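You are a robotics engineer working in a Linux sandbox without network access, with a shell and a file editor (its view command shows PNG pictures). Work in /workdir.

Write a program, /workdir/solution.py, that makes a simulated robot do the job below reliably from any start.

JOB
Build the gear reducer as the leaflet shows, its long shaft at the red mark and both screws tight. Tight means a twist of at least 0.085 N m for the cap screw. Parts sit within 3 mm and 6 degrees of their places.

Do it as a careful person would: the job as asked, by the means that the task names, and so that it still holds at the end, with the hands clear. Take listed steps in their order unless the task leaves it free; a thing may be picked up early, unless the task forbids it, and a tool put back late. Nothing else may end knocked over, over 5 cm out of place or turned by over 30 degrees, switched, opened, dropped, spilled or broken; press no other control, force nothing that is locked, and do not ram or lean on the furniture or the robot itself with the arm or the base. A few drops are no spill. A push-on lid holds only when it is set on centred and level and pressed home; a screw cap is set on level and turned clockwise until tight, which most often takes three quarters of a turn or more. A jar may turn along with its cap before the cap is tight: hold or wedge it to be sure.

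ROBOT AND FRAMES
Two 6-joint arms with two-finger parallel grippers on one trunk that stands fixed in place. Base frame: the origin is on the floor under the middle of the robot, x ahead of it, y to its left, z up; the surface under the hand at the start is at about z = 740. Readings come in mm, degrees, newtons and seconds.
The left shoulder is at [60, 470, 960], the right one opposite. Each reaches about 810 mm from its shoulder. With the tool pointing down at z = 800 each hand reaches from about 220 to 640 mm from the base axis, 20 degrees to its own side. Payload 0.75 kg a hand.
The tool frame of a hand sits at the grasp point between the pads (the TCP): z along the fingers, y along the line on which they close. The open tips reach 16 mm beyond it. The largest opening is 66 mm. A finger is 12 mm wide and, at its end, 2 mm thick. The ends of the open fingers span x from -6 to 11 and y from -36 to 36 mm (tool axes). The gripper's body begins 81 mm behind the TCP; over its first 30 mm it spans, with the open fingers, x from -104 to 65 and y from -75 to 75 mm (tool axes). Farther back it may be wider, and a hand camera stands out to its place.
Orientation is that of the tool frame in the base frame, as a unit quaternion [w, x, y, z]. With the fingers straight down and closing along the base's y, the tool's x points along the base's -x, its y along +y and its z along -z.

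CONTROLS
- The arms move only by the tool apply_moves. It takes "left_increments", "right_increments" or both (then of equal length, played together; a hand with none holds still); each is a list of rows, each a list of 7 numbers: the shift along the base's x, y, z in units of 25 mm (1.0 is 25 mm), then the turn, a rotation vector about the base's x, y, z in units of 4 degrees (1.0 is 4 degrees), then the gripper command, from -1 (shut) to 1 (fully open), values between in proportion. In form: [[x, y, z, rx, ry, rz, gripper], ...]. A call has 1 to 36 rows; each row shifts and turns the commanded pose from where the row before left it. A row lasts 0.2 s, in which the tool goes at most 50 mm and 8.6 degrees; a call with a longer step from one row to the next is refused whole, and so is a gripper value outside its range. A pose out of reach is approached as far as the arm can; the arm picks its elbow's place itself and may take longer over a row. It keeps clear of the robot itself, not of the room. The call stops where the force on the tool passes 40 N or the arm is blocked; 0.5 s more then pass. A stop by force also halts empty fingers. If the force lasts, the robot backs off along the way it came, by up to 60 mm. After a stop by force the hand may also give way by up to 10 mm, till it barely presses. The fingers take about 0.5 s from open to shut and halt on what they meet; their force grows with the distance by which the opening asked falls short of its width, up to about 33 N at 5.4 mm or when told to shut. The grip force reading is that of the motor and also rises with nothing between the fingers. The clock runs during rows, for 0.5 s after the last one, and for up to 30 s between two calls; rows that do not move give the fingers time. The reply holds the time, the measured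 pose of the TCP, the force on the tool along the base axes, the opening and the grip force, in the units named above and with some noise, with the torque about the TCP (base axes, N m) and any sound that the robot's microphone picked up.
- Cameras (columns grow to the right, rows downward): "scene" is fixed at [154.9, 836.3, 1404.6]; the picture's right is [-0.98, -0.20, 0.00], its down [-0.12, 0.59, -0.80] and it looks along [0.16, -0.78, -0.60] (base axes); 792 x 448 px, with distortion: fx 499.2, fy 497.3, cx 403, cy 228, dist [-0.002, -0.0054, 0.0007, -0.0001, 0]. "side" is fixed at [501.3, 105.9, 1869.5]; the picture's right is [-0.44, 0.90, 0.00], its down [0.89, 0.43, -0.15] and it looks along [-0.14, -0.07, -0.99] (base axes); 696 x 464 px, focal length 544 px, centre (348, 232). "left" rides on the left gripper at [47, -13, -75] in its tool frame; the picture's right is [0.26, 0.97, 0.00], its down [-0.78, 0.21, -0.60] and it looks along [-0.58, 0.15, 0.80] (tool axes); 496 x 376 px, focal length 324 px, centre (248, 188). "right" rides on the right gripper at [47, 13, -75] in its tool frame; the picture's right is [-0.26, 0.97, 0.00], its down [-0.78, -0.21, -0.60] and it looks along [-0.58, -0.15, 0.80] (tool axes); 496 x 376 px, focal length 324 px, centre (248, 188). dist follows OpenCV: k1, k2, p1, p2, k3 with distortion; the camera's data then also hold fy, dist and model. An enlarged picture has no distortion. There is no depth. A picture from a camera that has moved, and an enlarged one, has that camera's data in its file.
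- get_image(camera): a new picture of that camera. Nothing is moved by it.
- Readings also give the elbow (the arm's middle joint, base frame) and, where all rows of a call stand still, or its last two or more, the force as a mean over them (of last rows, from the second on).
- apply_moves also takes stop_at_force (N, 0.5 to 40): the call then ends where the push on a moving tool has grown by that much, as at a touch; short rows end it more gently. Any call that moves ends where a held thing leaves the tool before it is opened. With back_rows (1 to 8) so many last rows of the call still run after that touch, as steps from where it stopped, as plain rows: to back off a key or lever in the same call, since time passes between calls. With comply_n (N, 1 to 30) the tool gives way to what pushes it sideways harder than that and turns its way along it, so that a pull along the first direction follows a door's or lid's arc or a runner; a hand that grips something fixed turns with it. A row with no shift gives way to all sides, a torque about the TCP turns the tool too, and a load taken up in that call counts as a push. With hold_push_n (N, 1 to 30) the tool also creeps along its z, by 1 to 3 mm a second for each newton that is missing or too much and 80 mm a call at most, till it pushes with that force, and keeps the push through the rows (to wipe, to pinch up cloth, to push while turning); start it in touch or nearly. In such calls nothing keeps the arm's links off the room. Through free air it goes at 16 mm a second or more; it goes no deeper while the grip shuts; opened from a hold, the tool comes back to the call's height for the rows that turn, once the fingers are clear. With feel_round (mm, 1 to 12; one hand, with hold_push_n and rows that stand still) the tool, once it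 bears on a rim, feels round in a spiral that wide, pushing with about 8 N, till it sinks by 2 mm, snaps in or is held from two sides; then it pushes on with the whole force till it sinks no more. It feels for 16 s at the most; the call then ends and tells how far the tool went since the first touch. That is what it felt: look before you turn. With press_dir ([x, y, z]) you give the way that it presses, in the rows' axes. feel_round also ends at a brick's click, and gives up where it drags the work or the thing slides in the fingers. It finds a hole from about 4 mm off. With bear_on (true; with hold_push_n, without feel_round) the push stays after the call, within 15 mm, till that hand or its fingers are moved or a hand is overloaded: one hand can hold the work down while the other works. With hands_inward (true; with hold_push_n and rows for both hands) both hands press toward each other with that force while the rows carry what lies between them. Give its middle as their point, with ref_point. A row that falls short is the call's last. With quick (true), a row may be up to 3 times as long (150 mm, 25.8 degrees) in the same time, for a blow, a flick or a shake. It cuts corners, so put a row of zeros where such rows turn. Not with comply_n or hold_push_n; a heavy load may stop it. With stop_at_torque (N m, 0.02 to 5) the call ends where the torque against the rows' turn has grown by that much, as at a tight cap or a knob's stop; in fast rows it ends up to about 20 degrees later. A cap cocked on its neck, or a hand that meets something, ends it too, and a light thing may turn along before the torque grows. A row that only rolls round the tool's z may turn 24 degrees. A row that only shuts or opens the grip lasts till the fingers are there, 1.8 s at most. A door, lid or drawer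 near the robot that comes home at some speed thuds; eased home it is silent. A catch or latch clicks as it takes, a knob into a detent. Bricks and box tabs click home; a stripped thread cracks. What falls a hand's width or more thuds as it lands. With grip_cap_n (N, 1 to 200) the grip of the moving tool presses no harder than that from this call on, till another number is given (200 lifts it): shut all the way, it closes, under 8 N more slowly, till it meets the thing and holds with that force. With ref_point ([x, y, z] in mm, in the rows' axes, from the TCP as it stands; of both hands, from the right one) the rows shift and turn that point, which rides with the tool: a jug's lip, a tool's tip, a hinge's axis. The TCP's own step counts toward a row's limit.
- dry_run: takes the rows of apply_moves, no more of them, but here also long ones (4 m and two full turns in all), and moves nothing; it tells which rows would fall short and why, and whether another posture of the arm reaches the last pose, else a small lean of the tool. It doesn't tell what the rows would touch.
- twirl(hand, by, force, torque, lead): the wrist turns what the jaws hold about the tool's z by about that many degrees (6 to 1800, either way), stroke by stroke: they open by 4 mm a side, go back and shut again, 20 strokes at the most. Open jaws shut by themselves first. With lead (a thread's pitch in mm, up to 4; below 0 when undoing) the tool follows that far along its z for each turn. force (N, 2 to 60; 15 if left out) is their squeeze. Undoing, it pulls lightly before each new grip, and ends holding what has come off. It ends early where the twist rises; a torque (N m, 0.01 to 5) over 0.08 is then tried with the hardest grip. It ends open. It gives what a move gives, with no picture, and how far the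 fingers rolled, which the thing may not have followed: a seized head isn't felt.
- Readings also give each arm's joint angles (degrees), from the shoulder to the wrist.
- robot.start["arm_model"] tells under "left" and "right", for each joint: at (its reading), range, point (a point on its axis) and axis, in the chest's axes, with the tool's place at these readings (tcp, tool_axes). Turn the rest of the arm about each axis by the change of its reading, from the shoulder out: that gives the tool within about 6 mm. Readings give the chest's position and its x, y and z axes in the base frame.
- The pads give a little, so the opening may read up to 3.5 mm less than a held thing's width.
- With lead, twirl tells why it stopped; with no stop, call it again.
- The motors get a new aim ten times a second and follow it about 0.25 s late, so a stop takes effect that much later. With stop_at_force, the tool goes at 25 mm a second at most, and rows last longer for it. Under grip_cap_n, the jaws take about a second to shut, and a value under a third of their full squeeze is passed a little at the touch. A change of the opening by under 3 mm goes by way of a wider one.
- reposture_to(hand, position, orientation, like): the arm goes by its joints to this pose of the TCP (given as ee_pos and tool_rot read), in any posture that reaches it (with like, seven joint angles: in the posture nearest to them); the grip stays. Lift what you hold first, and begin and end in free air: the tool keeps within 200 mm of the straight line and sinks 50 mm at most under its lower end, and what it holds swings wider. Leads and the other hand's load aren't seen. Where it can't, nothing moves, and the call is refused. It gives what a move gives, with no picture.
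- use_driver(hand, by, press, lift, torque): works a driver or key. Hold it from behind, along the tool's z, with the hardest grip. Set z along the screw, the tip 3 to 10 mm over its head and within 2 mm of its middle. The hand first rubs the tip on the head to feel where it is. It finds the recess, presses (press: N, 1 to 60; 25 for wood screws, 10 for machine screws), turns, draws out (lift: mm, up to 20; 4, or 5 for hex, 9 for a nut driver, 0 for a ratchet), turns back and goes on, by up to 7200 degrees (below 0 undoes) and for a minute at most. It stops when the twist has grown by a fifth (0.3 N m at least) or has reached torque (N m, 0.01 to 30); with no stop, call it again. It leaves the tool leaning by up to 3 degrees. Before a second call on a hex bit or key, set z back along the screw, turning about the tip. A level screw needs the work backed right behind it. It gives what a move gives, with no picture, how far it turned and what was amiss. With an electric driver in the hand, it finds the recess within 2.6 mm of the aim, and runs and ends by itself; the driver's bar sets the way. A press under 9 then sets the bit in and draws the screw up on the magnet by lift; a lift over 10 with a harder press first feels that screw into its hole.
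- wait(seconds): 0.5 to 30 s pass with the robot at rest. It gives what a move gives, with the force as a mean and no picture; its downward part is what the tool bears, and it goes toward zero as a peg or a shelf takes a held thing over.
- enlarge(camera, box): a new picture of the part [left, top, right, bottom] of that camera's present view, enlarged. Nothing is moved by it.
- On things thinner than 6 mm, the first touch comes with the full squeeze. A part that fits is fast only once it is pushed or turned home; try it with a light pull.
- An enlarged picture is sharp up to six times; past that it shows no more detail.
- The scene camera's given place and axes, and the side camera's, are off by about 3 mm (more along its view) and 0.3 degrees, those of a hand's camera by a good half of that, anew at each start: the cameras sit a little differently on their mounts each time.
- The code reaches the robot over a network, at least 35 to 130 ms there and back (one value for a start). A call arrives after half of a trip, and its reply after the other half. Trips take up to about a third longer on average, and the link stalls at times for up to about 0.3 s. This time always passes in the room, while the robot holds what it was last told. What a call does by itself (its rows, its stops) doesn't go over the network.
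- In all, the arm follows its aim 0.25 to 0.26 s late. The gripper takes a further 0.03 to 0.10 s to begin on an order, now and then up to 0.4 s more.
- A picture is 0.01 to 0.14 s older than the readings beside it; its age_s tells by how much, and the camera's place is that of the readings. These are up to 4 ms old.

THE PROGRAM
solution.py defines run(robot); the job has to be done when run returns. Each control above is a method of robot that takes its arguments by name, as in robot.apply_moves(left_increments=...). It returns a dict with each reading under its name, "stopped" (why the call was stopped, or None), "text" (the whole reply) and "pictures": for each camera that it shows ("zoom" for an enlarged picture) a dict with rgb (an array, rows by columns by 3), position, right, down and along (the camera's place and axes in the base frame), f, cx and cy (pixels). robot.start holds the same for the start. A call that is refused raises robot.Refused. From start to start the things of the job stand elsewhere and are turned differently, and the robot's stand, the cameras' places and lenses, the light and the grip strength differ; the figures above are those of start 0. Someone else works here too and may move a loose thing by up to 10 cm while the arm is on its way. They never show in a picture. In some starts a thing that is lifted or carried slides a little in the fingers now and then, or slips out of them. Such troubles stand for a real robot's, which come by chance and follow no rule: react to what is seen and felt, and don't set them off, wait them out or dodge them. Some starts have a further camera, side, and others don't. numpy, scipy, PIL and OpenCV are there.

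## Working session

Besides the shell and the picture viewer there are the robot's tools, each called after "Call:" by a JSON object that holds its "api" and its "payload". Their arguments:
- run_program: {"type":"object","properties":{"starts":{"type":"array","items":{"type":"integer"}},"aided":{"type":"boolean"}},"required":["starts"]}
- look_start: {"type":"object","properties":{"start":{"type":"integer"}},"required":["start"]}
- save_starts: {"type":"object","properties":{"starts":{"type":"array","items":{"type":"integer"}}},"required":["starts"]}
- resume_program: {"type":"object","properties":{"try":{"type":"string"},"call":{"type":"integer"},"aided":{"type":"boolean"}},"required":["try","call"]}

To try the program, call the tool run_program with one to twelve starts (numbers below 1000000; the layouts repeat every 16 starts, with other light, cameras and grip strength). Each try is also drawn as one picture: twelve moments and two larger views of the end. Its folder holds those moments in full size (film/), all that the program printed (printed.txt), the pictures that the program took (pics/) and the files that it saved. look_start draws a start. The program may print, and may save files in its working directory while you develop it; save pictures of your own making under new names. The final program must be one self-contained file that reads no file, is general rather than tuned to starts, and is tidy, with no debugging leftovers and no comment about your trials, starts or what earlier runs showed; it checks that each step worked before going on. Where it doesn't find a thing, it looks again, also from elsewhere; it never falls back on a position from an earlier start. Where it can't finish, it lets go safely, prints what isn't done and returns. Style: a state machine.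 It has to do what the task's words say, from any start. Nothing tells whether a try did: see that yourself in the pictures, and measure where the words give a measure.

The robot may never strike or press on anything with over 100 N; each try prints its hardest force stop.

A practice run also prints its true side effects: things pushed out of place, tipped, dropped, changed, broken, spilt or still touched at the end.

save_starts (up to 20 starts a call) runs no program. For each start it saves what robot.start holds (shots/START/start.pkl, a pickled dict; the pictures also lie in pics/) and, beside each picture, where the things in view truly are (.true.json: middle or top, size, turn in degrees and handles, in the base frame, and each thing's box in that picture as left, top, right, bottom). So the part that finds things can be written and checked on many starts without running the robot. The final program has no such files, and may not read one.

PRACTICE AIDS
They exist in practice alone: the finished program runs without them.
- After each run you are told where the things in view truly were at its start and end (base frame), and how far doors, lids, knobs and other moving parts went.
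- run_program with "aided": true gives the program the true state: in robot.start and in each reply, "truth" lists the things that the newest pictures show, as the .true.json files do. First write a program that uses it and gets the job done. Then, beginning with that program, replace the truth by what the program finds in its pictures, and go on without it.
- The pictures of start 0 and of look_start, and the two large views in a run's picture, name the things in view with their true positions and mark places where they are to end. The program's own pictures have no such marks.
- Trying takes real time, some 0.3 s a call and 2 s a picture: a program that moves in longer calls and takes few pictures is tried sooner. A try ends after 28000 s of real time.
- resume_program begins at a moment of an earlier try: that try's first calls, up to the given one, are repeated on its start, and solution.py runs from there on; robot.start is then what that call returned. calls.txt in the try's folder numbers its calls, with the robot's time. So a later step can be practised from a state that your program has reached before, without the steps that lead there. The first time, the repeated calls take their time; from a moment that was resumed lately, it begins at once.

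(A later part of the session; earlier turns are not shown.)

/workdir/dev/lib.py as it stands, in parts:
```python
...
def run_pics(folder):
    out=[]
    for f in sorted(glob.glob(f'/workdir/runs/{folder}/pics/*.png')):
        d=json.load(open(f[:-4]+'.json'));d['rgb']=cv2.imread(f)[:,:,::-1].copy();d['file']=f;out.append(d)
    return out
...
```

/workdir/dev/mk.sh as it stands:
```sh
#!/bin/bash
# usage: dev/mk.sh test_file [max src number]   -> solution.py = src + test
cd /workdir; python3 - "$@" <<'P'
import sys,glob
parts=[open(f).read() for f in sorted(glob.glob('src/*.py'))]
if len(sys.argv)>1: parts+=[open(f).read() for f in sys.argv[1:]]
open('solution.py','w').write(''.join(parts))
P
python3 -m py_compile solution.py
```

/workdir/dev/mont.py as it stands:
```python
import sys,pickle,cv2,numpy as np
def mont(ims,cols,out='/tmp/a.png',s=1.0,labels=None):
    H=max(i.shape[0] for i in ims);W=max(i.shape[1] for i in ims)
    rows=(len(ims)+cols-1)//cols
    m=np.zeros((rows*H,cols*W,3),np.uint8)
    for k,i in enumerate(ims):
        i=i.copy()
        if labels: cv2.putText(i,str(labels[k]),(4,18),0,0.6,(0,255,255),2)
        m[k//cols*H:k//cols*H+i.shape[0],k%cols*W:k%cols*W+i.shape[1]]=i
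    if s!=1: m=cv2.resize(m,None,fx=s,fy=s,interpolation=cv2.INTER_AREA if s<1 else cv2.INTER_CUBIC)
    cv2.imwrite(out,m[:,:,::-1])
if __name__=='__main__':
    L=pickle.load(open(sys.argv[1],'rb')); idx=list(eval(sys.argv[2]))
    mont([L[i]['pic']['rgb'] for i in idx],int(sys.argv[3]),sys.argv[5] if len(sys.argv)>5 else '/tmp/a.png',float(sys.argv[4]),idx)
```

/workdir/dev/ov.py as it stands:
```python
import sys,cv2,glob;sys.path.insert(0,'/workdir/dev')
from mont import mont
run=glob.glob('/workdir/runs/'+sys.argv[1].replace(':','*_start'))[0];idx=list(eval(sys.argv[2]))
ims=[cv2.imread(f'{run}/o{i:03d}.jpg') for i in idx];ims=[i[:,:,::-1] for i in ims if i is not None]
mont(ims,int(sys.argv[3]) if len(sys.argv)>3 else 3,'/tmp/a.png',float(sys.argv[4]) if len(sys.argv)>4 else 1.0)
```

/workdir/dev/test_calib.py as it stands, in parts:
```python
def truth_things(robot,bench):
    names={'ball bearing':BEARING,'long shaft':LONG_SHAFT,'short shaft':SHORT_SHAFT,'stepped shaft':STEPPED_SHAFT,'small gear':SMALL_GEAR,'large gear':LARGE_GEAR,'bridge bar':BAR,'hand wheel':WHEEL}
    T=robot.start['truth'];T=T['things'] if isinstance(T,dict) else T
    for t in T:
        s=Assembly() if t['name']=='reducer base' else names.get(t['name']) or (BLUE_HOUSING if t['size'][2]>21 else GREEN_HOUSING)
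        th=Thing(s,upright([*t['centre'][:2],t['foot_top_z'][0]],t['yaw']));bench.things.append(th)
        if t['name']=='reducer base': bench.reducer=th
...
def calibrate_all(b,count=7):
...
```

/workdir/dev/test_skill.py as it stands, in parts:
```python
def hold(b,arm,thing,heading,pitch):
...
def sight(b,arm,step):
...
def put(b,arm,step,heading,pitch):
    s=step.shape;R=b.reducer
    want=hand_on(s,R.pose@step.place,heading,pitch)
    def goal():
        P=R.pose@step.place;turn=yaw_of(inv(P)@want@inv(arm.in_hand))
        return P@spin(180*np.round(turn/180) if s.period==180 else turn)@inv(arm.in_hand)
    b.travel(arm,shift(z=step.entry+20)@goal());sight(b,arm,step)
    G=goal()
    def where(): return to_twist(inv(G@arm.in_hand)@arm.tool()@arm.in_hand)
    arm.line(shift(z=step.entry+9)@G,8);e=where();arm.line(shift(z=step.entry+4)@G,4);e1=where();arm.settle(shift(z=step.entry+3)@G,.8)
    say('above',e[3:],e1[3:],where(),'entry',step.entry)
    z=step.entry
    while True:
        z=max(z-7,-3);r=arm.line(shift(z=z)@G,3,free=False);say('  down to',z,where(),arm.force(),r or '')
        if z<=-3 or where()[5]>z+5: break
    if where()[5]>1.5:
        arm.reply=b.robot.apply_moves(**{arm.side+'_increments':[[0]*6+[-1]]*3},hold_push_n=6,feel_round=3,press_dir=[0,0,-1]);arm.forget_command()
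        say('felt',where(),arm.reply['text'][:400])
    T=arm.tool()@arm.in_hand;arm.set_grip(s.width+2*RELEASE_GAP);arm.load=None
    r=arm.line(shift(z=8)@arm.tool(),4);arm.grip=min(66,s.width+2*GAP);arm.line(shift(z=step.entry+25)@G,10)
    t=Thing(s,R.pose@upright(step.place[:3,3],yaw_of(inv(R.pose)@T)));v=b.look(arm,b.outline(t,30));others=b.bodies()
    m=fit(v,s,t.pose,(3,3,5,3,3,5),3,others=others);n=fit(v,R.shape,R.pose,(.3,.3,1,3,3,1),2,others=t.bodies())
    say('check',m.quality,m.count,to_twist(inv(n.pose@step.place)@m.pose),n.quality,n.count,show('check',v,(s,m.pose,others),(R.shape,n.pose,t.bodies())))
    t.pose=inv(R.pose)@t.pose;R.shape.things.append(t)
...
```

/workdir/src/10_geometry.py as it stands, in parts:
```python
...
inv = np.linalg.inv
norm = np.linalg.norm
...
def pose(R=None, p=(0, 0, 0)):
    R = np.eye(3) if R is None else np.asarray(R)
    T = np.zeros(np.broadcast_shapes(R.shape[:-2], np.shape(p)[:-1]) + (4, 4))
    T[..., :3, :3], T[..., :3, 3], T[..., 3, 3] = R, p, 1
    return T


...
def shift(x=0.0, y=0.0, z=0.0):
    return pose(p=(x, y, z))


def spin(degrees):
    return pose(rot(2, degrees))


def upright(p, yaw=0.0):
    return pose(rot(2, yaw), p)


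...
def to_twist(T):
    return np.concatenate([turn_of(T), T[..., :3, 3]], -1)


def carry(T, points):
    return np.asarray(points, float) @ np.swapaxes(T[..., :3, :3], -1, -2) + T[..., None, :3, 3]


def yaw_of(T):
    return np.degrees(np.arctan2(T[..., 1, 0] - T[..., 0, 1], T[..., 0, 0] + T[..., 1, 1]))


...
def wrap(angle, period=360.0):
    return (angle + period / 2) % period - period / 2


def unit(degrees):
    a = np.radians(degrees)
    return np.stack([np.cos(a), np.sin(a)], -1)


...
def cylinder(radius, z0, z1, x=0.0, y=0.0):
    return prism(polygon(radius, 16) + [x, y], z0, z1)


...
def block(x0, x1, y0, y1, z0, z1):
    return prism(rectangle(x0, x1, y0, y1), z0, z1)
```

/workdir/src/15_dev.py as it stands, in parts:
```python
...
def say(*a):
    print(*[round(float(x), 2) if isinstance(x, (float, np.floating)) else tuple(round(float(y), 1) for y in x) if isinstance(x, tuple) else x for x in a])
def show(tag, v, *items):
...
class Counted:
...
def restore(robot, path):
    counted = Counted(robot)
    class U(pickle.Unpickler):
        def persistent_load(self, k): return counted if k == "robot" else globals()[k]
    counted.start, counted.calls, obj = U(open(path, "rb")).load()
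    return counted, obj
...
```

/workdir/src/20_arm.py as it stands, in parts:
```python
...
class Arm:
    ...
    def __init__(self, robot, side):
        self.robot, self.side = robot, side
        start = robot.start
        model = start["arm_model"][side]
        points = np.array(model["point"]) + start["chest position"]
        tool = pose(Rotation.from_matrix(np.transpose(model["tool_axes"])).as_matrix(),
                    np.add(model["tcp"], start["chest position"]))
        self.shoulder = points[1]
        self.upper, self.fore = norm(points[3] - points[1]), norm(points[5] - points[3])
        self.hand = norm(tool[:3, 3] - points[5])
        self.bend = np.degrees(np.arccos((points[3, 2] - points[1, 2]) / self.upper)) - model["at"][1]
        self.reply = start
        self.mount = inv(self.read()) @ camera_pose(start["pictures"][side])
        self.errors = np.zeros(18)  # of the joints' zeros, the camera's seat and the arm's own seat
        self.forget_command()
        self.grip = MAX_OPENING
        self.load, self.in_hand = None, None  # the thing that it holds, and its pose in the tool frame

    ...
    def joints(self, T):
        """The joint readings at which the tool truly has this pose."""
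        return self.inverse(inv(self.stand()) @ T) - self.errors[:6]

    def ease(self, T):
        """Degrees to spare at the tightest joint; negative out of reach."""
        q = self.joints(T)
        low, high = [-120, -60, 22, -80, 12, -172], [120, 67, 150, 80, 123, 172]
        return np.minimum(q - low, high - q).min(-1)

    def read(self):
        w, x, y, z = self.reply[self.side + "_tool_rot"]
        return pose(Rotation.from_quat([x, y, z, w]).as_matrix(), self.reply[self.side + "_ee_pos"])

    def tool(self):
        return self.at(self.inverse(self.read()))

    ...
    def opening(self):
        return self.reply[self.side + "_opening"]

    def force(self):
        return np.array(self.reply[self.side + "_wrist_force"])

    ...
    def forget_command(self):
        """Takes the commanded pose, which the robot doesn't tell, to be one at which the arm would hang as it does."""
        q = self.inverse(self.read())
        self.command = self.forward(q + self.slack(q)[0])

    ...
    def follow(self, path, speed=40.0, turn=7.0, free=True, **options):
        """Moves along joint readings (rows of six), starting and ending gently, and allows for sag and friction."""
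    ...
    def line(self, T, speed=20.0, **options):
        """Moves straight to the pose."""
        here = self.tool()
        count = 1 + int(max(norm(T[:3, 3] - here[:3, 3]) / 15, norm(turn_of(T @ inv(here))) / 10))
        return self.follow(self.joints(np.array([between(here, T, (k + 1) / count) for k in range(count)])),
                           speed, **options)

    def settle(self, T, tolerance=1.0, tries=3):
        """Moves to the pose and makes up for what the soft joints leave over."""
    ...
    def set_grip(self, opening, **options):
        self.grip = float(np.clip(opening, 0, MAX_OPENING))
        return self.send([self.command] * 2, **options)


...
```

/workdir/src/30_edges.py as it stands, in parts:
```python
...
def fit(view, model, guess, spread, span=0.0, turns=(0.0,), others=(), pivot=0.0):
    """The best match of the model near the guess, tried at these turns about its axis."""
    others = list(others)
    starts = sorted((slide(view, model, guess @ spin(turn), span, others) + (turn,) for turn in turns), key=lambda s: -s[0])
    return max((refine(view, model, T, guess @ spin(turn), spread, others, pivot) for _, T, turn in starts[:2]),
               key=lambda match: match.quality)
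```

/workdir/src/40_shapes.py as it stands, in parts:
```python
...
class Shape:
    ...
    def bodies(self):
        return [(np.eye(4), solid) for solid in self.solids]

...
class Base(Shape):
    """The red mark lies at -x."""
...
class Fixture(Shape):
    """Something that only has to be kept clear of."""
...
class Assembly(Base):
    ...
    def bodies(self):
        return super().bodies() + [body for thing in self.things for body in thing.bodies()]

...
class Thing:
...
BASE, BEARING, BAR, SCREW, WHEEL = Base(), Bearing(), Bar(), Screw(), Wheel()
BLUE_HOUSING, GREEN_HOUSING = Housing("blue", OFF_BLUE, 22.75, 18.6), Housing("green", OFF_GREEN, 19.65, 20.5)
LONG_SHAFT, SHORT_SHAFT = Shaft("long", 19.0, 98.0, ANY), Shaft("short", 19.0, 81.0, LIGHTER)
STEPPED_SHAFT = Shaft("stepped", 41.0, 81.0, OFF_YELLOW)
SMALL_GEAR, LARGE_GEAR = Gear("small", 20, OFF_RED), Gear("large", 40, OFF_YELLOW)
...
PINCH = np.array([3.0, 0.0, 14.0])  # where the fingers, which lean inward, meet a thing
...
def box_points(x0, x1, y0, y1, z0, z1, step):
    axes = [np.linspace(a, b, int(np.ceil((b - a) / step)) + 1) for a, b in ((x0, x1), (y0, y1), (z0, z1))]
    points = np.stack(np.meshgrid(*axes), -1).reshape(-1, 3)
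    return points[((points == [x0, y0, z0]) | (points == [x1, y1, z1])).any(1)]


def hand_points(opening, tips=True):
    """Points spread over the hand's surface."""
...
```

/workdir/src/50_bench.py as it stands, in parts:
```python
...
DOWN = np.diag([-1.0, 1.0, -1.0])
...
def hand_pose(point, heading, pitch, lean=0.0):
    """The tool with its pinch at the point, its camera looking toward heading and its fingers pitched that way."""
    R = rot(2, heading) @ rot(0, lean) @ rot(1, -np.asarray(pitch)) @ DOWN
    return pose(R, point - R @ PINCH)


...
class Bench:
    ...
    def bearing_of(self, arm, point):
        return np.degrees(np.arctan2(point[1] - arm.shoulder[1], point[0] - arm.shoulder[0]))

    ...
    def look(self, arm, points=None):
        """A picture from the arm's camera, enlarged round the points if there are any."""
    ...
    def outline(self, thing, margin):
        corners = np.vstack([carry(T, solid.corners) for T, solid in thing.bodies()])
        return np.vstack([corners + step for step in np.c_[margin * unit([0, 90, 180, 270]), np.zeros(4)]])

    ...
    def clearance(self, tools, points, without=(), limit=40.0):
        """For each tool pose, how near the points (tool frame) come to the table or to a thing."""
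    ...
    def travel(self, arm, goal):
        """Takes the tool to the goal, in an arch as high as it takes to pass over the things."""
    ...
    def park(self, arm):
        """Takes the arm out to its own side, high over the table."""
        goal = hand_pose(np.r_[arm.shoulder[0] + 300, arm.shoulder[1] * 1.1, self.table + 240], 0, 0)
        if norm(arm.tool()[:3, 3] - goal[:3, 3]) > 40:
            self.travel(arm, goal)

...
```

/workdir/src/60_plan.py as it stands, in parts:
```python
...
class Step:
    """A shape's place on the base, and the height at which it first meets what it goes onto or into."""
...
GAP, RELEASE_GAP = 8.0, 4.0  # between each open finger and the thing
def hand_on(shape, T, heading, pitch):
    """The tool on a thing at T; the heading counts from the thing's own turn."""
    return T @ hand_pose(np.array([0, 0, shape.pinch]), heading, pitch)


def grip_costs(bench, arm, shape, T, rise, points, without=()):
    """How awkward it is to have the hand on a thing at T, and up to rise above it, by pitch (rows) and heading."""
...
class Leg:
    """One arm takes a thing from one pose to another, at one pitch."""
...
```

```bash
cd /workdir
cat > dev/test_rest.py <<'P'

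import os,json
def leaflet():
    first, middle, last = Base.seats
    housings = list(zip((BLUE_HOUSING, GREEN_HOUSING, BLUE_HOUSING), Base.seats))
    foot, lower, upper = 24., 43., 65.
    short, long = foot + SHORT_SHAFT.height, foot + LONG_SHAFT.height
    S=([Step(shape, x, 14, 18, 90) for shape, x in housings]
            + [Step(BEARING, x, 28, 14 + shape.height) for shape, x in housings]
            + [Step(shape, x, foot, 40) for shape, x in zip((LONG_SHAFT, SHORT_SHAFT, STEPPED_SHAFT), Base.seats)]
            + [Step(SMALL_GEAR, first, lower, long), Step(LARGE_GEAR, middle, lower, short),
               Step(SMALL_GEAR, middle, upper, short), Step(LARGE_GEAR, last, upper, short), Step(BAR, 0, Base.height, long)]
            + [Step(SCREW, x, 92, 102) for x in Base.posts[::-1]] + [Step(WHEEL, first, 105, long)])
    for s in S: s.catches=[(s.entry,'xy')]
    S[9].catches+=[(short-lower,'xy'),(91-lower,'hex')];S[10].catches+=[(91-lower,'hex'),(10,'teeth')]
    S[11].catches+=[(91-upper,'hex')];S[12].catches+=[(91-upper,'hex'),(10,'teeth')];S[13].catches+=[(short-92,'xy')];S[16].catches=[(S[16].entry,'wheel')]
    return S
def snap(b,arm,tag,pts):
    v=b.look(arm,pts);return show(tag,v)
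def tr(b,name):
    T=b.robot.last.get('truth',[]);T=T['things'] if isinstance(T,dict) else T
    return [(t['centre'],t['yaw'],t['tilt']) for t in T if t['name'].split()[-1]==name.split()[-1] and abs(t['centre'][0]-397)<25 and -90<t['centre'][1]<190]
def put(b,arm,step,heading,pitch,mode):
    s=step.shape;R=b.reducer
    want=hand_on(s,R.pose@step.place,heading,pitch)
    def goal():
        P=R.pose@step.place;turn=yaw_of(inv(P)@want@inv(arm.in_hand))
        return P@spin(180*np.round(turn/180) if s.period==180 else turn)
    b.travel(arm,shift(z=step.entry+20)@goal()@inv(arm.in_hand));sight(b,arm,step)
    if s is SCREW: say(snap(b,arm,'screw',b.outline(Thing(s,arm.tool()@arm.in_hand),6)))
    P=goal();G=lambda z,a=0,e=(0,0):P@upright([*e,z],a)@inv(arm.in_hand)
    def where(): return to_twist(inv(P)@arm.tool()@arm.in_hand)
    box=lambda:b.outline(Thing(s,arm.tool()@arm.in_hand),25)
    a=0;off=np.zeros(2);ok=True
    for level,kind in step.catches:
        deep=min(4,level-1.5) if s is not WHEEL else 4
        passed=lambda:where()[5]<level-min(2.5,level/2)
        if kind=='xy': tries=[(0,0,0),(0,0,0)]+[(*(1.1*unit(k)),0) for k in (0,180,90,270,45,225,135,315)]
        elif kind=='hex': tries=[(0,0,-14*k) for k in range(9)]
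        elif kind=='teeth': tries=[(0,0,2.2*k) for k in range(9)]
        else: tries=[(0,0,-9*k) for k in range(14)]
        arm.line(G(level+3,a,off),7)
        for k,(dx,dy,da) in enumerate(tries):
            e=off+[dx,dy]
            if k==1 and mode=='roll' and kind!='xy':
                ref=(arm.tool()@arm.in_hand)[:3,3]-arm.tool()[:3,3]
                arm.reply=b.robot.apply_moves(**{arm.side+'_increments':[[0,0,0,0,0,-1.5 if kind!='teeth' else -.4,-1]]*9},hold_push_n=3,press_dir=[0,0,-1],ref_point=ref.tolist());arm.forget_command()
                w=where();say('rolled',w,arm.reply['text'].split('chest axes')[-1][60:300],snap(b,arm,'rolled',box()),tr(b,'shaft'))
                if passed(): da=w[2]-a;break
            if k: arm.line(G(level+3,where()[2],e),4)
            arm.settle(G(level+2,a+da,e),.7 if kind in('xy','wheel') else 1.5);w0=where()
            r=arm.line(G(level-deep-1,a+da,e),2,free=False);say(' ',kind,level,'try',k,w0,'->',where(),arm.force(),r or '')
            bias=np.zeros(2)
            for _ in range(3 if kind in('xy','wheel') else 0):
                if passed() or norm(where()[3:5]-e)<.3: break
                bias-=(where()[3:5]-e);arm.line(G(level-deep-1,a+da,e+bias),2,free=False);say('     slide',bias,where(),arm.force())
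            if passed(): break
            if k==0 and kind!='xy': say('blocked',snap(b,arm,'blocked',box()),tr(b,'shaft'))
        else: ok=False;say('FAILED',snap(b,arm,'failed',box()));break
        a+=da;off=(off+[dx,dy]+where()[3:5])/2 if k else off
    if ok:
        if where()[5]>10: arm.line(G(4,a,off),6,free=False);say('  near',where(),arm.force())
        arm.line(G(-2.5,a,off),3,free=False);say('  home',where(),arm.force())
    T=arm.tool()@arm.in_hand
    if s is SCREW and ok: tighten(b,arm,step,P,pitch,mode);arm.load=None
    else: arm.set_grip(s.width+2*RELEASE_GAP);arm.load=None
    r=arm.line(shift(z=8)@arm.tool(),4);arm.grip=min(66,s.width+2*GAP);arm.line(shift(z=min(step.entry,25)+17)@arm.tool(),10)
    t=Thing(s,R.pose@upright(step.place[:3,3],yaw_of(inv(R.pose)@T)));v=b.look(arm,b.outline(t,30));others=b.bodies()
    m=fit(v,s,t.pose,(1,1,5,1,1,5) if s is not SCREW else (1,1,1,1,1,20),2,others=others);n=fit(v,R.shape,R.pose,(.3,.3,1,3,3,1),2,others=t.bodies())
    say('check',m.quality,m.count,to_twist(inv(n.pose@step.place)@m.pose),n.quality,n.count,show('check',v,(s,m.pose,others),(R.shape,n.pose,t.bodies())),tr(b,s.name))
    t.pose=inv(R.pose)@t.pose;R.shape.things.append(t)
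    arm.line(shift(z=max(step.entry-20,5))@arm.tool(),15)
def tighten(b,arm,step,P,pitch,mode):
    head=(arm.tool()@arm.in_hand@shift(z=SCREW.pinch))[:3,3];top=lambda:head+box_points(-14,14,-14,14,-14,14,28)
    say('head level',head[2]-b.table,snap(b,arm,'start',top()))
    if mode=='roll' and pitch<3:
        arm.set_grip(20);arm.line(arm.tool()@shift(x=3),3)
        for k in range(5):
            arm.reply=b.robot.twirl(hand=arm.side,by=720,lead=1.0,torque=0.12,force=20);arm.forget_command();arm.grip=arm.opening()
            txt=arm.reply['text'];say('twirl',arm.reply['t'],arm.tool()[:3,3]-head,arm.opening(),arm.reply['stopped'],txt[:200] if not txt.startswith('t:') else '',txt.split('chest axes')[-1][60:600],[k for k in arm.reply if not k.startswith(('left','right','chest'))],snap(b,arm,'twirl',top()))
        return
    H=np.arange(-180,180,5.)+b.bearing_of(arm,head);arm.load=None
    tools=hand_pose(head-[0,0,5],H,pitch);good=(arm.ease(tools)>3)&(arm.ease(shift(z=8)@tools)>3)&(b.clearance(shift(z=5)@tools,hand_points(20,False))>1)
    now=int(np.argmin(abs(wrap(H-yaw_of(arm.tool()@DOWN)))));lo=hi=now
    while lo>0 and good[lo-1] and now-lo<24: lo-=1
    while hi<len(H)-1 and good[hi+1] and hi-now<24: hi+=1
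    say('range',H[lo],H[now],H[hi],'pitch',pitch)
    h=H[now];total=0;z=head[2];k=0
    while k<(14 if pitch<12 else 24):
        hs=np.linspace(h,H[lo],12)[1:];dz=(h-hs)/360
        r=arm.follow(arm.joints(hand_pose(np.c_[0*hs+head[0],0*hs+head[1],z-dz-1.0],hs,pitch)),45,8,free=False);total+=h-H[lo];z=max(z-dz[-1],b.table+105.5)
        at=lambda:carry(arm.tool(),[PINCH])[0]-head
        say('stroke',k,total,at(),arm.opening(),arm.force(),arm.reply[arm.side+'_moment'],r or '',arm.reply['text'].split('chest axes')[-1][60:300].strip())
        arm.set_grip(19);hs=np.linspace(H[lo],H[hi],12)[1:];arm.follow(arm.joints(hand_pose(np.r_[head[:2],z],hs,pitch)),45,8);h=H[hi]
        arm.settle(hand_pose(np.r_[head[:2],z],h,pitch),1.2)
        v=b.look(arm,top());m=fit(v,SCREW,upright([*head[:2],z-SCREW.pinch]),(.3,.3,1,.5,.5,4),0)
        say('   back',at(),'seen',m.quality,m.pose[:3,3]+[0,0,SCREW.pinch]-head,show('stroke %d'%k,v))
        arm.set_grip(0);k+=1
    arm.set_grip(19)
def do2(b,step,mode):
    s=step.shape;best=[]
    for t in b.things:
        if t.shape is s:
            for arm in b.arms:
                leg=Leg(arm,s,grip_costs(b,arm,s,t.pose,40,hand_points(s.width+2*GAP),[t]),grip_costs(b,arm,s,b.reducer.pose@step.place,step.entry+20,hand_points(s.width+2*RELEASE_GAP,False)),s.period!=180)
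                best.append((leg.cost,leg,t))
    c,leg,t=min(best,key=lambda x:x[0]);say('=====',s.name,leg.arm.side,c,leg.pitch,leg.take,leg.put,b.robot.calls,b.robot.t)
    if c==np.inf: return
    hold(b,leg.arm,t,leg.take,leg.pitch);put(b,leg.arm,step,leg.put,leg.pitch,mode)
def run(robot):
    print(os.getcwd());n=int(os.getcwd().split('start')[-1])//16
    robot=Counted(robot);b=Bench(robot);truth_things(robot,b);T0=b.reducer.pose.copy()
    b.things+=[Thing(SCREW,upright([517,-181,759.5])),Thing(SCREW,upright([505,-150,759.5])),Thing(Fixture('driver',20,[cylinder(5,0,60),cylinder(18,60,130)]),upright([535,-231,740])),Thing(Fixture('block',70,[block(-65,65,-29,29,0,30)]),upright([520,-191,740],-70))]
    calibrate_all(b,6)
    for t in b.things:
        if t is not b.reducer: t.pose=b.reducer.pose@inv(T0)@t.pose
    S=leaflet()
    for step in (S if n<2 else S[13:16]):
        do2(b,step,('roll','lift')[n%2])
        if n<2 and step is S[13]: break
    if n<2: do2(b,S[16],('roll','lift')[n%2])
    for a in b.arms: b.park(a)
P
dev/mk.sh dev/test_calib.py dev/test_skill.py dev/test_rest.py
```

```text
(no output)
```

Call:
{"api": "run_program", "payload": {"starts": [32,48], "aided": true}}

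```text
start 32: the program crashed; ended at 226 s after 109 calls; force stops 0; side effects: none; picture: runs/015_start32/film.png
truly, at the start (base frame, mm): reducer base middle [397.0, 48.0, 786.0], turned -92.0 degrees; flanged housing middle [269.0, 377.0, 751.0], turned 168.0 degrees; ball bearing middle [337.0, 408.0, 746.0], turned -133.0 degrees; long shaft middle [476.0, 334.0, 795.0], turned -95.0 degrees; flanged housing middle [241.0, 300.0, 750.0], turned 171.0 degrees; ball bearing middle [492.0, 135.0, 746.0], turned -131.0 degrees; short shaft middle [470.0, 275.0, 786.0], turned -95.0 degrees; flanged housing middle [331.0, 264.0, 751.0], turned 75.0 degrees; ball bearing middle [486.0, 191.0, 746.0], turned 55.0 degrees; stepped shaft middle [481.0, 394.0, 786.0], turned -95.0 degrees; small gear middle [280.0, -126.0, 751.0], turned -110.0 degrees; large gear middle [266.0, -237.0, 751.0], turned 5.0 degrees; small gear middle [424.0, -251.0, 751.0], turned -36.0 degrees; large gear middle [327.0, -361.0, 751.0], turned 73.0 degrees; bridge bar middle [280.0, 50.0, 757.0], turned -97.0 degrees; hand wheel middle [535.0, -365.0, 751.0], turned 106.0 degrees
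truly, at the end (base frame, mm): reducer base middle [395.0, 47.0, 786.0], turned -93.0 degrees; flanged housing middle [269.0, 377.0, 751.0], turned 168.0 degrees; ball bearing middle [337.0, 408.0, 746.0], turned -133.0 degrees; long shaft middle [476.0, 334.0, 795.0], turned -95.0 degrees; flanged housing middle [241.0, 300.0, 750.0], turned 171.0 degrees; ball bearing middle [492.0, 135.0, 746.0], turned -131.0 degrees; short shaft middle [470.0, 275.0, 786.0], turned -95.0 degrees; flanged housing middle [331.0, 264.0, 751.0], turned 75.0 degrees; ball bearing middle [486.0, 191.0, 746.0], turned 55.0 degrees; stepped shaft middle [481.0, 394.0, 786.0], turned -95.0 degrees; small gear middle [280.0, -126.0, 751.0], turned -110.0 degrees; large gear middle [266.0, -237.0, 751.0], turned 5.0 degrees; small gear middle [424.0, -251.0, 751.0], turned -36.0 degrees; large gear middle [327.0, -361.0, 751.0], turned 73.0 degrees; bridge bar middle [329.0, 26.0, 809.0], turned -58.0 degrees; hand wheel middle [535.0, -365.0, 751.0], turned 106.0 degrees
kes: 0
stopped: the jaws are shut, and hold nothing ['stopped', 'text', 't', 'fingers rolled', 'strokes', 'truth', 'pictures'] [o9]
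twirl 182.3 [ 2.84 -0.45 10.06] 15.6 the jaws are shut, and hold nothing  s rolled: 0.0
strokes: 0
stopped: the jaws are shut, and hold nothing ['stopped', 'text', 't', 'fingers rolled', 'strokes', 'truth', 'pictures'] [o10]
twirl 184.7 [ 2.74 -0.44 10.06] 15.6 the jaws are shut, and hold nothing  s rolled: 0.0
strokes: 0
stopped: the jaws are shut, and hold nothing ['stopped', 'text', 't', 'fingers rolled', 'strokes', 'truth', 'pictures'] [o11]
twirl 187.0 [ 2.85 -0.35 10.06] 15.5 the jaws are shut, and hold nothing  s rolled: 0.0
strokes: 0
stopped: the jaws are shut, and hold nothing ['stopped', 'text', 't', 'fingers rolled', 'strokes', 'truth', 'pictures'] [o12]
check 0.74 31 [ 0.71 -1.55 79.95 -1.8   0.78 -2.67] 0.3 12 [o13] []
===== screw right 6.4 40.0 350.0 150.0 90 192.3
inspect screw 0.07 2 [  0.06   0.04   0.    -9.8  -13.39  -0.13] [o14]
grasp [-0.7   0.59 -0.91] [ 0.08 -0.    0.02  0.29 -0.12  0.17] open 0.1 [ 0.44  0.11 -0.17  1.02 -0.95  0.96]
lifted 0.1 [-0.5  0.2 -4.5] None
sight held 0.0 0 [-0. -0. -0.  0. -0.  0.] base 0.1 2 [0.1  0.2  0.44 1.1  0.03 0.93] [o15]
[o16]
  xy 10 try 0 [-0.01  0.25 -0.09 -0.82 -0.23 11.  ] -> [ 0.14 -0.13 -0.48 -0.48 -0.41  3.7 ] [-3.4 -6.5  1. ] 
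  home [-0.16 -0.09 -0.04  0.51 -0.77 -0.94] [-3.6 -7.1  0.9]
head level 118.22 [o17]
Traceback (most recent call last):
  File "solution.py", line 1162, in run
    do2(b,step,('roll','lift')[n%2])
    ~~~^^^^^^^^^^^^^^^^^^^^^^^^^^^^^
  File "solution.py", line 1152, in do2
    hold(b,leg.arm,t,leg.take,leg.pitch);put(b,leg.arm,step,leg.put,leg.pitch,mode)
                                         ~~~^^^^^^^^^^^^^^^^^^^^^^^^^^^^^^^^^^^^^^^
  File "solution.py", line 1108, in put
    if s is SCREW and ok: tighten(b,arm,step,P,pitch,mode);arm.load=None
                          ~~~~~~~^^^^^^^^^^^^^^^^^^^^^^^^^
  File "solution.py", line 1127, in tighten
    now=int(np.argmin(abs(wrap(H-yaw_of(arm.tool()@DOWN)))));lo=hi=now
                                        ~~~~~~~~~~^~~~~
ValueError: matmul: Input operand 1 has a mismatch in its core dimension 0, with gufunc signature (n?,k),(k,m?)->(n?,m?) (size 3 is different from 4)

start 48: the program crashed; ended at 139 s after 72 calls; force stops 0; side effects: gt screw1 is still touched; picture: runs/015_start48/film.png
truly, at the start (base frame, mm): reducer base middle [397.0, 48.0, 786.0], turned -92.0 degrees; flanged housing middle [269.0, 377.0, 751.0], turned 168.0 degrees; ball bearing middle [337.0, 408.0, 746.0], turned -133.0 degrees; long shaft middle [476.0, 334.0, 795.0], turned -95.0 degrees; flanged housing middle [241.0, 300.0, 750.0], turned 171.0 degrees; ball bearing middle [492.0, 135.0, 746.0], turned -131.0 degrees; short shaft middle [470.0, 275.0, 786.0], turned -95.0 degrees; flanged housing middle [331.0, 263.0, 751.0], turned 75.0 degrees; ball bearing middle [486.0, 191.0, 746.0], turned 55.0 degrees; stepped shaft middle [481.0, 394.0, 786.0], turned -95.0 degrees; small gear middle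 [280.0, -126.0, 751.0], turned -110.0 degrees; large gear middle [266.0, -237.0, 751.0], turned 5.0 degrees; small gear middle [424.0, -252.0, 751.0], turned -36.0 degrees; large gear middle [327.0, -361.0, 751.0], turned 73.0 degrees; bridge bar middle [280.0, 49.0, 757.0], turned -97.0 degrees; hand wheel middle [535.0, -365.0, 751.0], turned 106.0 degrees
truly, at the end (base frame, mm): reducer base middle [397.0, 48.0, 786.0], turned -92.0 degrees; flanged housing middle [269.0, 377.0, 751.0], turned 168.0 degrees; ball bearing middle [337.0, 408.0, 746.0], turned -133.0 degrees; long shaft middle [476.0, 334.0, 795.0], turned -95.0 degrees; flanged housing middle [241.0, 300.0, 750.0], turned 171.0 degrees; ball bearing middle [492.0, 135.0, 746.0], turned -131.0 degrees; short shaft middle [470.0, 275.0, 786.0], turned -95.0 degrees; flanged housing middle [331.0, 263.0, 751.0], turned 75.0 degrees; ball bearing middle [486.0, 191.0, 746.0], turned 55.0 degrees; stepped shaft middle [481.0, 394.0, 786.0], turned -95.0 degrees; small gear middle [280.0, -126.0, 751.0], turned -110.0 degrees; large gear middle [266.0, -237.0, 751.0], turned 5.0 degrees; small gear middle [424.0, -252.0, 751.0], turned -36.0 degrees; large gear middle [327.0, -361.0, 751.0], turned 73.0 degrees; bridge bar middle [396.0, 44.0, 837.0], turned -93.0 degrees; hand wheel middle [535.0, -365.0, 751.0], turned 106.0 degrees
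idge bar 0.75 76 [ 0.04 -0.05  0.18 -0.54 -0.8   0.81] [o1]
grasp [ 1.04 -0.55  0.64] [-0.08 -0.15 -0.03 -0.18  0.65  0.82] open 27.5 [-0.07  0.08  0.    0.31  0.16 -0.2 ]
lifted 27.5 [ 0.1 -1.1 -4.7] None
sight held 0.78 76 [-0.12  0.09  0.04 -0.93 -0.92  0.6 ] base 1.0 22 [ 0.01 -0.01  0.01  0.47 -0.49  0.22] [o2]
  xy 30.0 try 0 [-0.17  0.04  0.01  0.05 -0.54 31.54] -> [-0.43  0.44 -0.03 -1.77 -1.46 21.08] [-5.2  5.9 -2.5] 
  xy 13.0 try 0 [ 0.06 -0.04  0.   -0.09 -0.21 14.78] -> [ 0.15 -0.28  0.06  0.79  0.63  9.09] [ 0.9 -1.4 -0.1] 
  home [ 0.14 -0.29  0.02  0.75  0.71  0.79] [-0.6 -0.3  7.3]
check 0.84 84 [-0.3  -0.04  0.06  1.57  0.49  0.85] 1.0 47 [o3] [([398.0, 45.0, 837.0], -92.0, 0)]
===== screw right 0.16 0.0 60.0 140.0 52 100.8
inspect screw 0.61 23 [-0.11  0.17  0.   16.23 -7.47 -0.51] [o4]
grasp [-0.29 -0.41 -0.95] [-0.02 -0.16  0.39 -0.29 -0.41 -0.95] open 8.4 [-0.   -0.   -0.    0.14  0.03  0.7 ]
lifted 8.4 [ 1.   0.5 -2.8] None
sight held 0.5 12 [-1.13 -0.93  0.    0.4   0.26  0.13] base 0.78 39 [ 0.34  1.72 -0.18 -1.14  0.93  1.57] [o5]
[o6]
  xy 10 try 0 [ 0.01 -0.15 -0.4   2.29 -0.75 14.46] -> [ 0.83 -0.69 -0.24  3.97  2.61 13.74] [ 0.7 -0.6 24. ] 
     slide [-3.97 -2.61] [ 1.32 -0.76 -0.23  2.05  0.21 13.89] [ 5.5  4.2 14. ]
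     slide [-6.02 -2.81] [-0.37 -0.01 -0.63 -2.76 -5.62  3.33] [-1.4 -1.5 15.4]
  home [ 0.57 -0.31  0.24  1.51  3.38  0.5 ] [-1.6 -1.8 17. ]
head level 113.3 [o7]
Traceback (most recent call last):
  File "solution.py", line 1162, in run
    do2(b,step,('roll','lift')[n%2])
    ~~~^^^^^^^^^^^^^^^^^^^^^^^^^^^^^
  File "solution.py", line 1152, in do2
    hold(b,leg.arm,t,leg.take,leg.pitch);put(b,leg.arm,step,leg.put,leg.pitch,mode)
                                         ~~~^^^^^^^^^^^^^^^^^^^^^^^^^^^^^^^^^^^^^^^
  File "solution.py", line 1108, in put
    if s is SCREW and ok: tighten(b,arm,step,P,pitch,mode);arm.load=None
                          ~~~~~~~^^^^^^^^^^^^^^^^^^^^^^^^^
  File "solution.py", line 1127, in tighten
    now=int(np.argmin(abs(wrap(H-yaw_of(arm.tool()@DOWN)))));lo=hi=now
                                        ~~~~~~~~~~^~~~~
ValueError: matmul: Input operand 1 has a mismatch in its core dimension 0, with gufunc signature (n?,k),(k,m?)->(n?,m?) (size 3 is different from 4)
```

```bash
cd /workdir; cut -c1-260 runs/015_start32/printed.txt | head -24; python3 dev/ov.py 015:32 "[2,3,4,5,6,7,8,13]" 4 .8; cp /tmp/a.png /tmp/b.png;  python3 dev/ov.py 015:48 "[2,3,4,5,6,7]" 3 .8
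```

```text
/workdir/runs/015_start32
calibrated 12 [-1.22 -0.23 -0.19  1.9  -2.99  2.54 -0.   -0.01  0.02 -0.44  0.01 -0.61 -0.03  0.15 -0.01 -1.08 -1.01  0.63] [-0.46  0.34 -0.61 -0.56  1.83 -0.12 -0.08  0.05  0.01  1.51 -0.54  0.73 -0.08 -0.21 -0.    1.08  1.01 -1.12] [401.61  43.86 740.47 -92.
===== bridge bar left 0.47 0.0 0.0 0.0 27 58.4
inspect bridge bar 0.75 77 [ 0.08 -0.05  0.21  0.17 -0.12  0.78] [o1]
grasp [ 0.4   0.41 -0.67] [ 0.06  0.03 -0.03  0.4   0.41 -0.67] open 27.8 [ 0.16 -0.01 -0.   -0.1  -0.17  0.83]
lifted 27.8 [ 0.8 -1.4 -4.8] None
sight held 0.78 76 [-0.66  0.01 -0.09 -0.29 -0.76  0.48] base 1.0 22 [-0.01  0.01  0.1   0.48 -0.31 -0.18] [o2]
  xy 30.0 try 0 [ 0.02  0.04  0.2  -0.46  0.18 31.81] -> [-0.07 -0.05 -0.07  1.3  -1.4  24.4 ] [ 1.5 -1.5 -0.7] 
  xy 13.0 try 0 [ 0.    0.03  0.12 -0.21 -0.22 14.5 ] -> [ 0.09 -0.22  0.17 -0.01 -0.1   9.32] [-0.2 -0.5 -0.7] 
  home [ 0.24 -0.06  0.29  0.11  0.62  1.05] [ 0.8 -0.7  9.9]
check 0.85 87 [-0.36 -0.1   0.35  1.03  0.26  1.02] 1.0 52 [o3] [([397.0, 46.0, 837.0], -92.0, 0)]
===== screw right 0.16 0.0 60.0 140.0 50 102.5
inspect screw 0.35 14 [ 0.03 -0.1   0.   15.57 -7.66 -1.37] [o4]
grasp [-0.49 -1.04 -0.67] [ 0.06  0.17 -0.05  0.15  1.2   0.4 ] open 8.6 [-0.25 -0.27 -0.01 -0.86  0.53 -0.98]
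lifted 8.6 [-1.   0.1 -3.5] None
sight held 0.33 4 [-2.4  -3.7  -0.    4.12  1.1   0.7 ] base 0.76 35 [ 0.51  1.53 -0.31 -0.93  0.78  1.7 ] [o5]
[o6]
  xy 10 try 0 [ 0.44 -0.1   0.    1.21  1.9  15.56] -> [ 0.98 -0.85  0.16  2.56  4.48 14.88] [ 2.3  2.7 18.9] 
     slide [-2.56 -4.48] [ 0.85 -0.66 -0.09 -1.05 -2.06 14.61] [3.4 3.  8.8]
     slide [-1.51 -2.42] [-0.42  0.11  0.01 -3.71 -3.59  4.02] [-2.9 -4.3  4.9]
  home [-0.17  0.16  0.02 -1.88  0.35 -3.66] [-3.1 -2.9  4.4]
head level 109.15 [o7]
twirl 177.8 [ 2.75 -0.45  9.97] 15.6 the grip shut on nothing  s rolled: 150.0
strokes: 2
```

View /tmp/b.png

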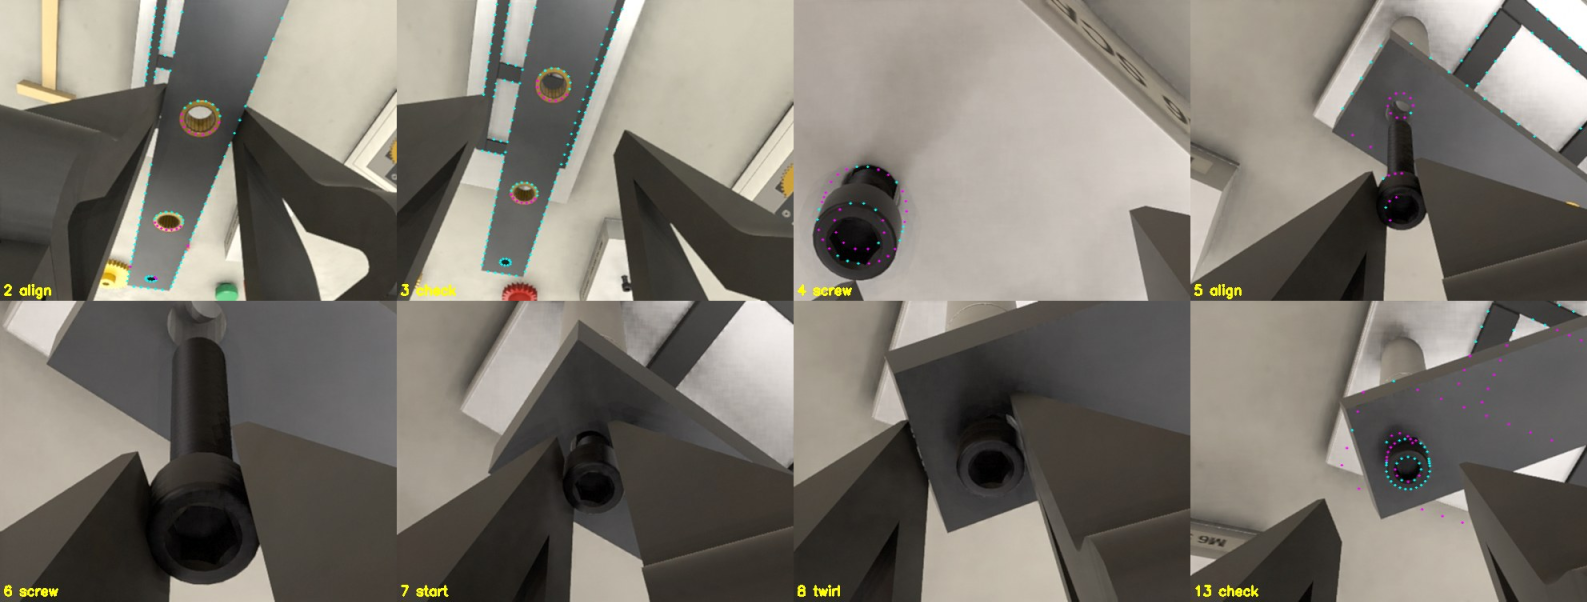

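View /tmp/a.png

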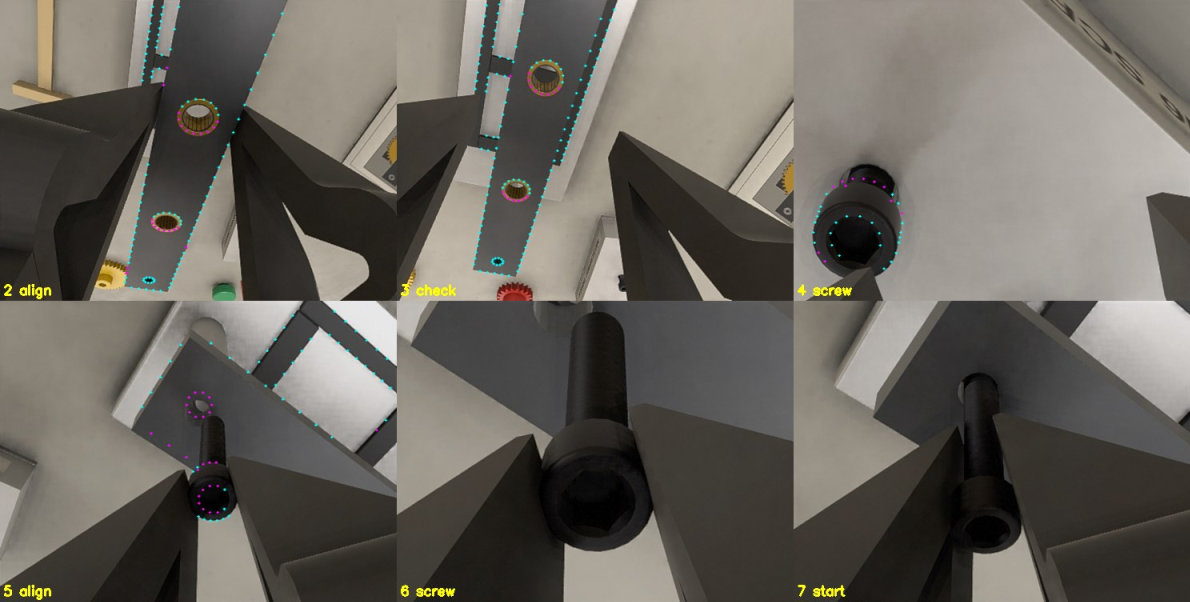

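```bash
cd /workdir; ls runs/015_start32/pics | grep png | tr '\n' ' '; cat > /tmp/t.py <<'E'
exec(open('/workdir/dev/lib.py').read())
for run in ('015_start32','015_start48'):
    P=run_pics(run)
    P=[p for p in P if 'zoom' in p['file']]
    print(len(P))
    p=P[12+5];print(p['file'],p['f'],p['cx'],p['cy'])
    im=(255*(p['rgb']/255)**.5).astype(np.uint8);im=cv2.resize(im,None,fx=2,fy=2)
    for x in range(0,496,50): cv2.line(im,(2*x,0),(2*x,12),(255,255,0));cv2.putText(im,str(x),(2*x,24),0,.4,(255,255,0))
    for y in range(0,376,25): cv2.line(im,(0,2*y),(12,2*y),(255,255,0));cv2.putText(im,str(y),(14,2*y+4),0,.4,(255,255,0))
    cv2.imwrite('/tmp/s%s.png'%run[-2:],im[:,:,::-1])
E
python3 /tmp/t.py
```

```text
000_left.png 000_right.png 000_scene.png 000_side.png 005_zoom.png 008_zoom.png 010_zoom.png 013_zoom.png 015_zoom.png 018_zoom.png 022_zoom.png 024_zoom.png 027_zoom.png 029_zoom.png 032_zoom.png 034_zoom.png 039_zoom.png 048_zoom.png 063_zoom.png 068_zoom.png 082_zoom.png 083_zoom.png 093_zoom.png 099_zoom.png 101_zoom.png 103_zoom.png 105_zoom.png 107_zoom.png 111_zoom.png 114_zoom.png 125_zoom.png 126_zoom.png 134_zoom.png 29
/workdir/runs/015_start32/pics/083_zoom.png 1432.4 289.5 487.3
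19
/workdir/runs/015_start48/pics/080_zoom.png 1443.5 244.9 480.1
```

View /tmp/s32.png

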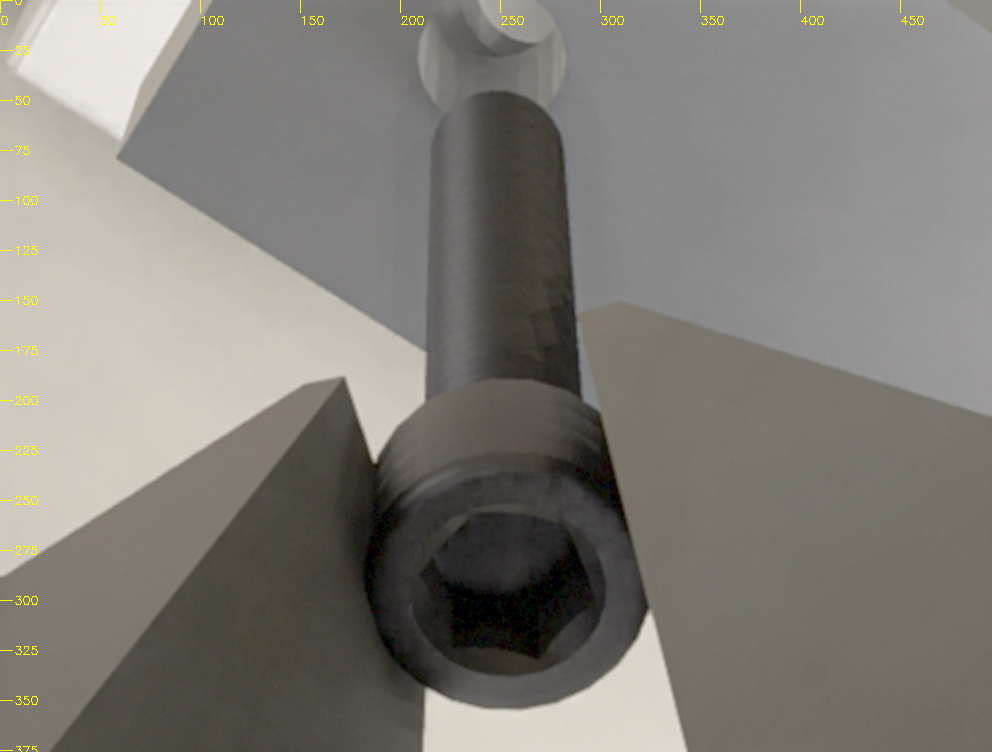

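View /workdir/runs/015_start32/film.png

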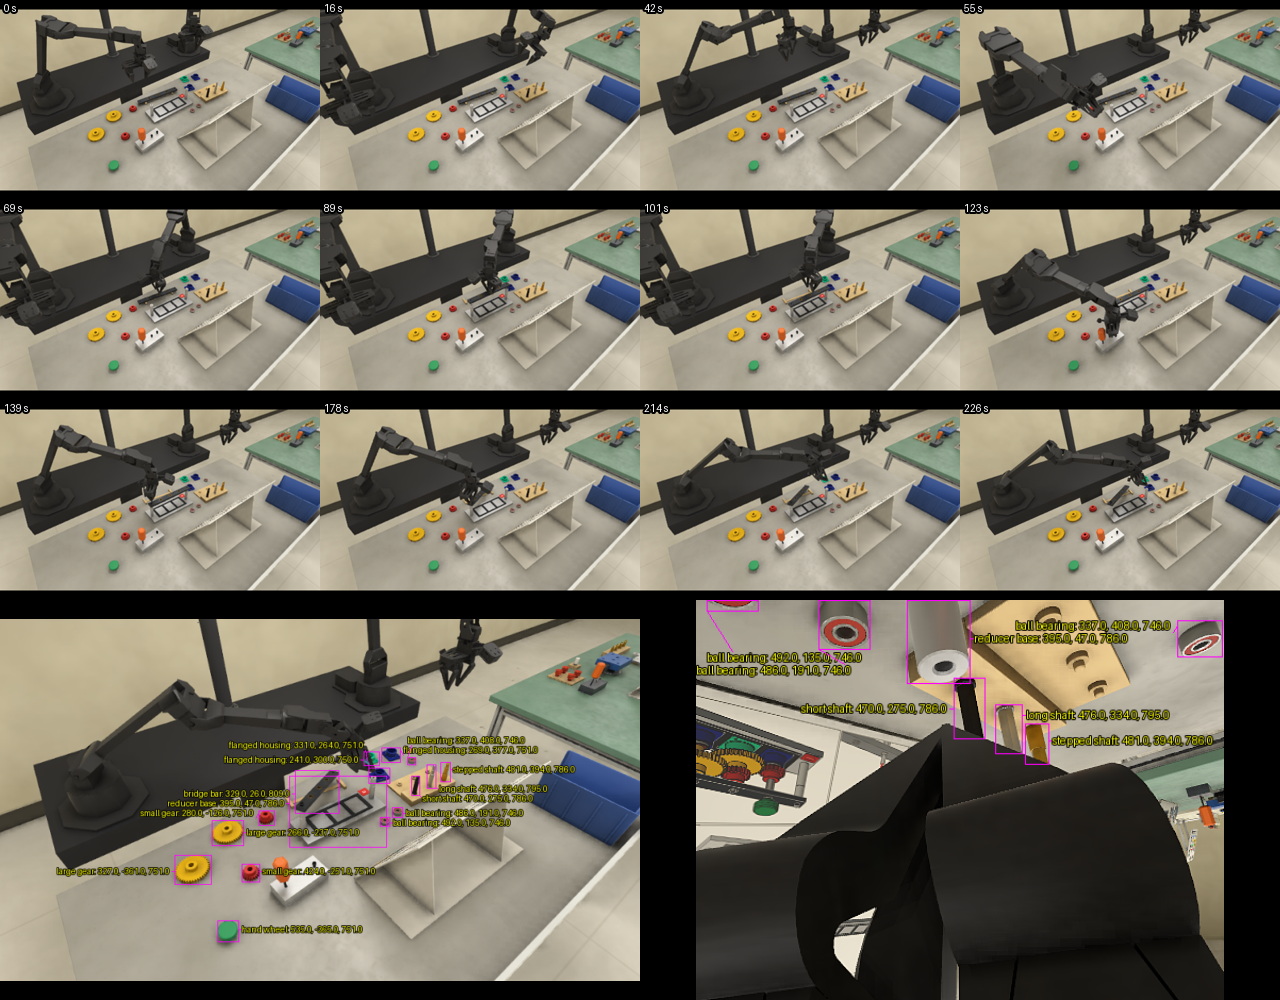

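```bash
cd /workdir; cat > /tmp/t.py <<'E'
exec(open('/workdir/dev/lib.py').read())
ims=[]
for run,idx in (('015_start48',(17,18)),('015_start32',(18,24))):
    P=run_pics(run)
    P=[p for p in P if 'zoom' in p['file']]
    for i in idx:
        p=P[i];print(p['file'],p['f'],p['cx'],p['cy'],p['position'],p['along'])
        im=(255*(p['rgb']/255)**.5).astype(np.uint8);im=cv2.resize(im,None,fx=1.5,fy=1.5)
        for x in range(0,496,50): cv2.line(im,(int(1.5*x),0),(int(1.5*x),12),(255,255,0));cv2.putText(im,str(x),(int(1.5*x),24),0,.4,(255,255,0))
        for y in range(0,376,25): cv2.line(im,(0,int(1.5*y)),(12,int(1.5*y)),(255,255,0));cv2.putText(im,str(y),(14,int(1.5*y)+4),0,.4,(255,255,0))
        ims.append(im)
mont(ims,2)
E
python3 /tmp/t.py
```

```text
/workdir/runs/015_start48/pics/080_zoom.png 1443.5 244.9 480.1 [351.3, -93.6, 974.4] [0.5138, 0.3522, -0.7823]
/workdir/runs/015_start48/pics/091_zoom.png 778.9 235.3 327.5 [353.4, -100.2, 941.5] [0.5121, 0.3942, -0.7632]
/workdir/runs/015_start32/pics/093_zoom.png 773.0 263.5 330.9 [350.3, -98.3, 938.8] [0.5132, 0.3648, -0.7768]
/workdir/runs/015_start32/pics/111_zoom.png 651.9 276.8 369.2 [343.8, -89.0, 964.8] [0.5767, 0.2222, -0.7862]
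```

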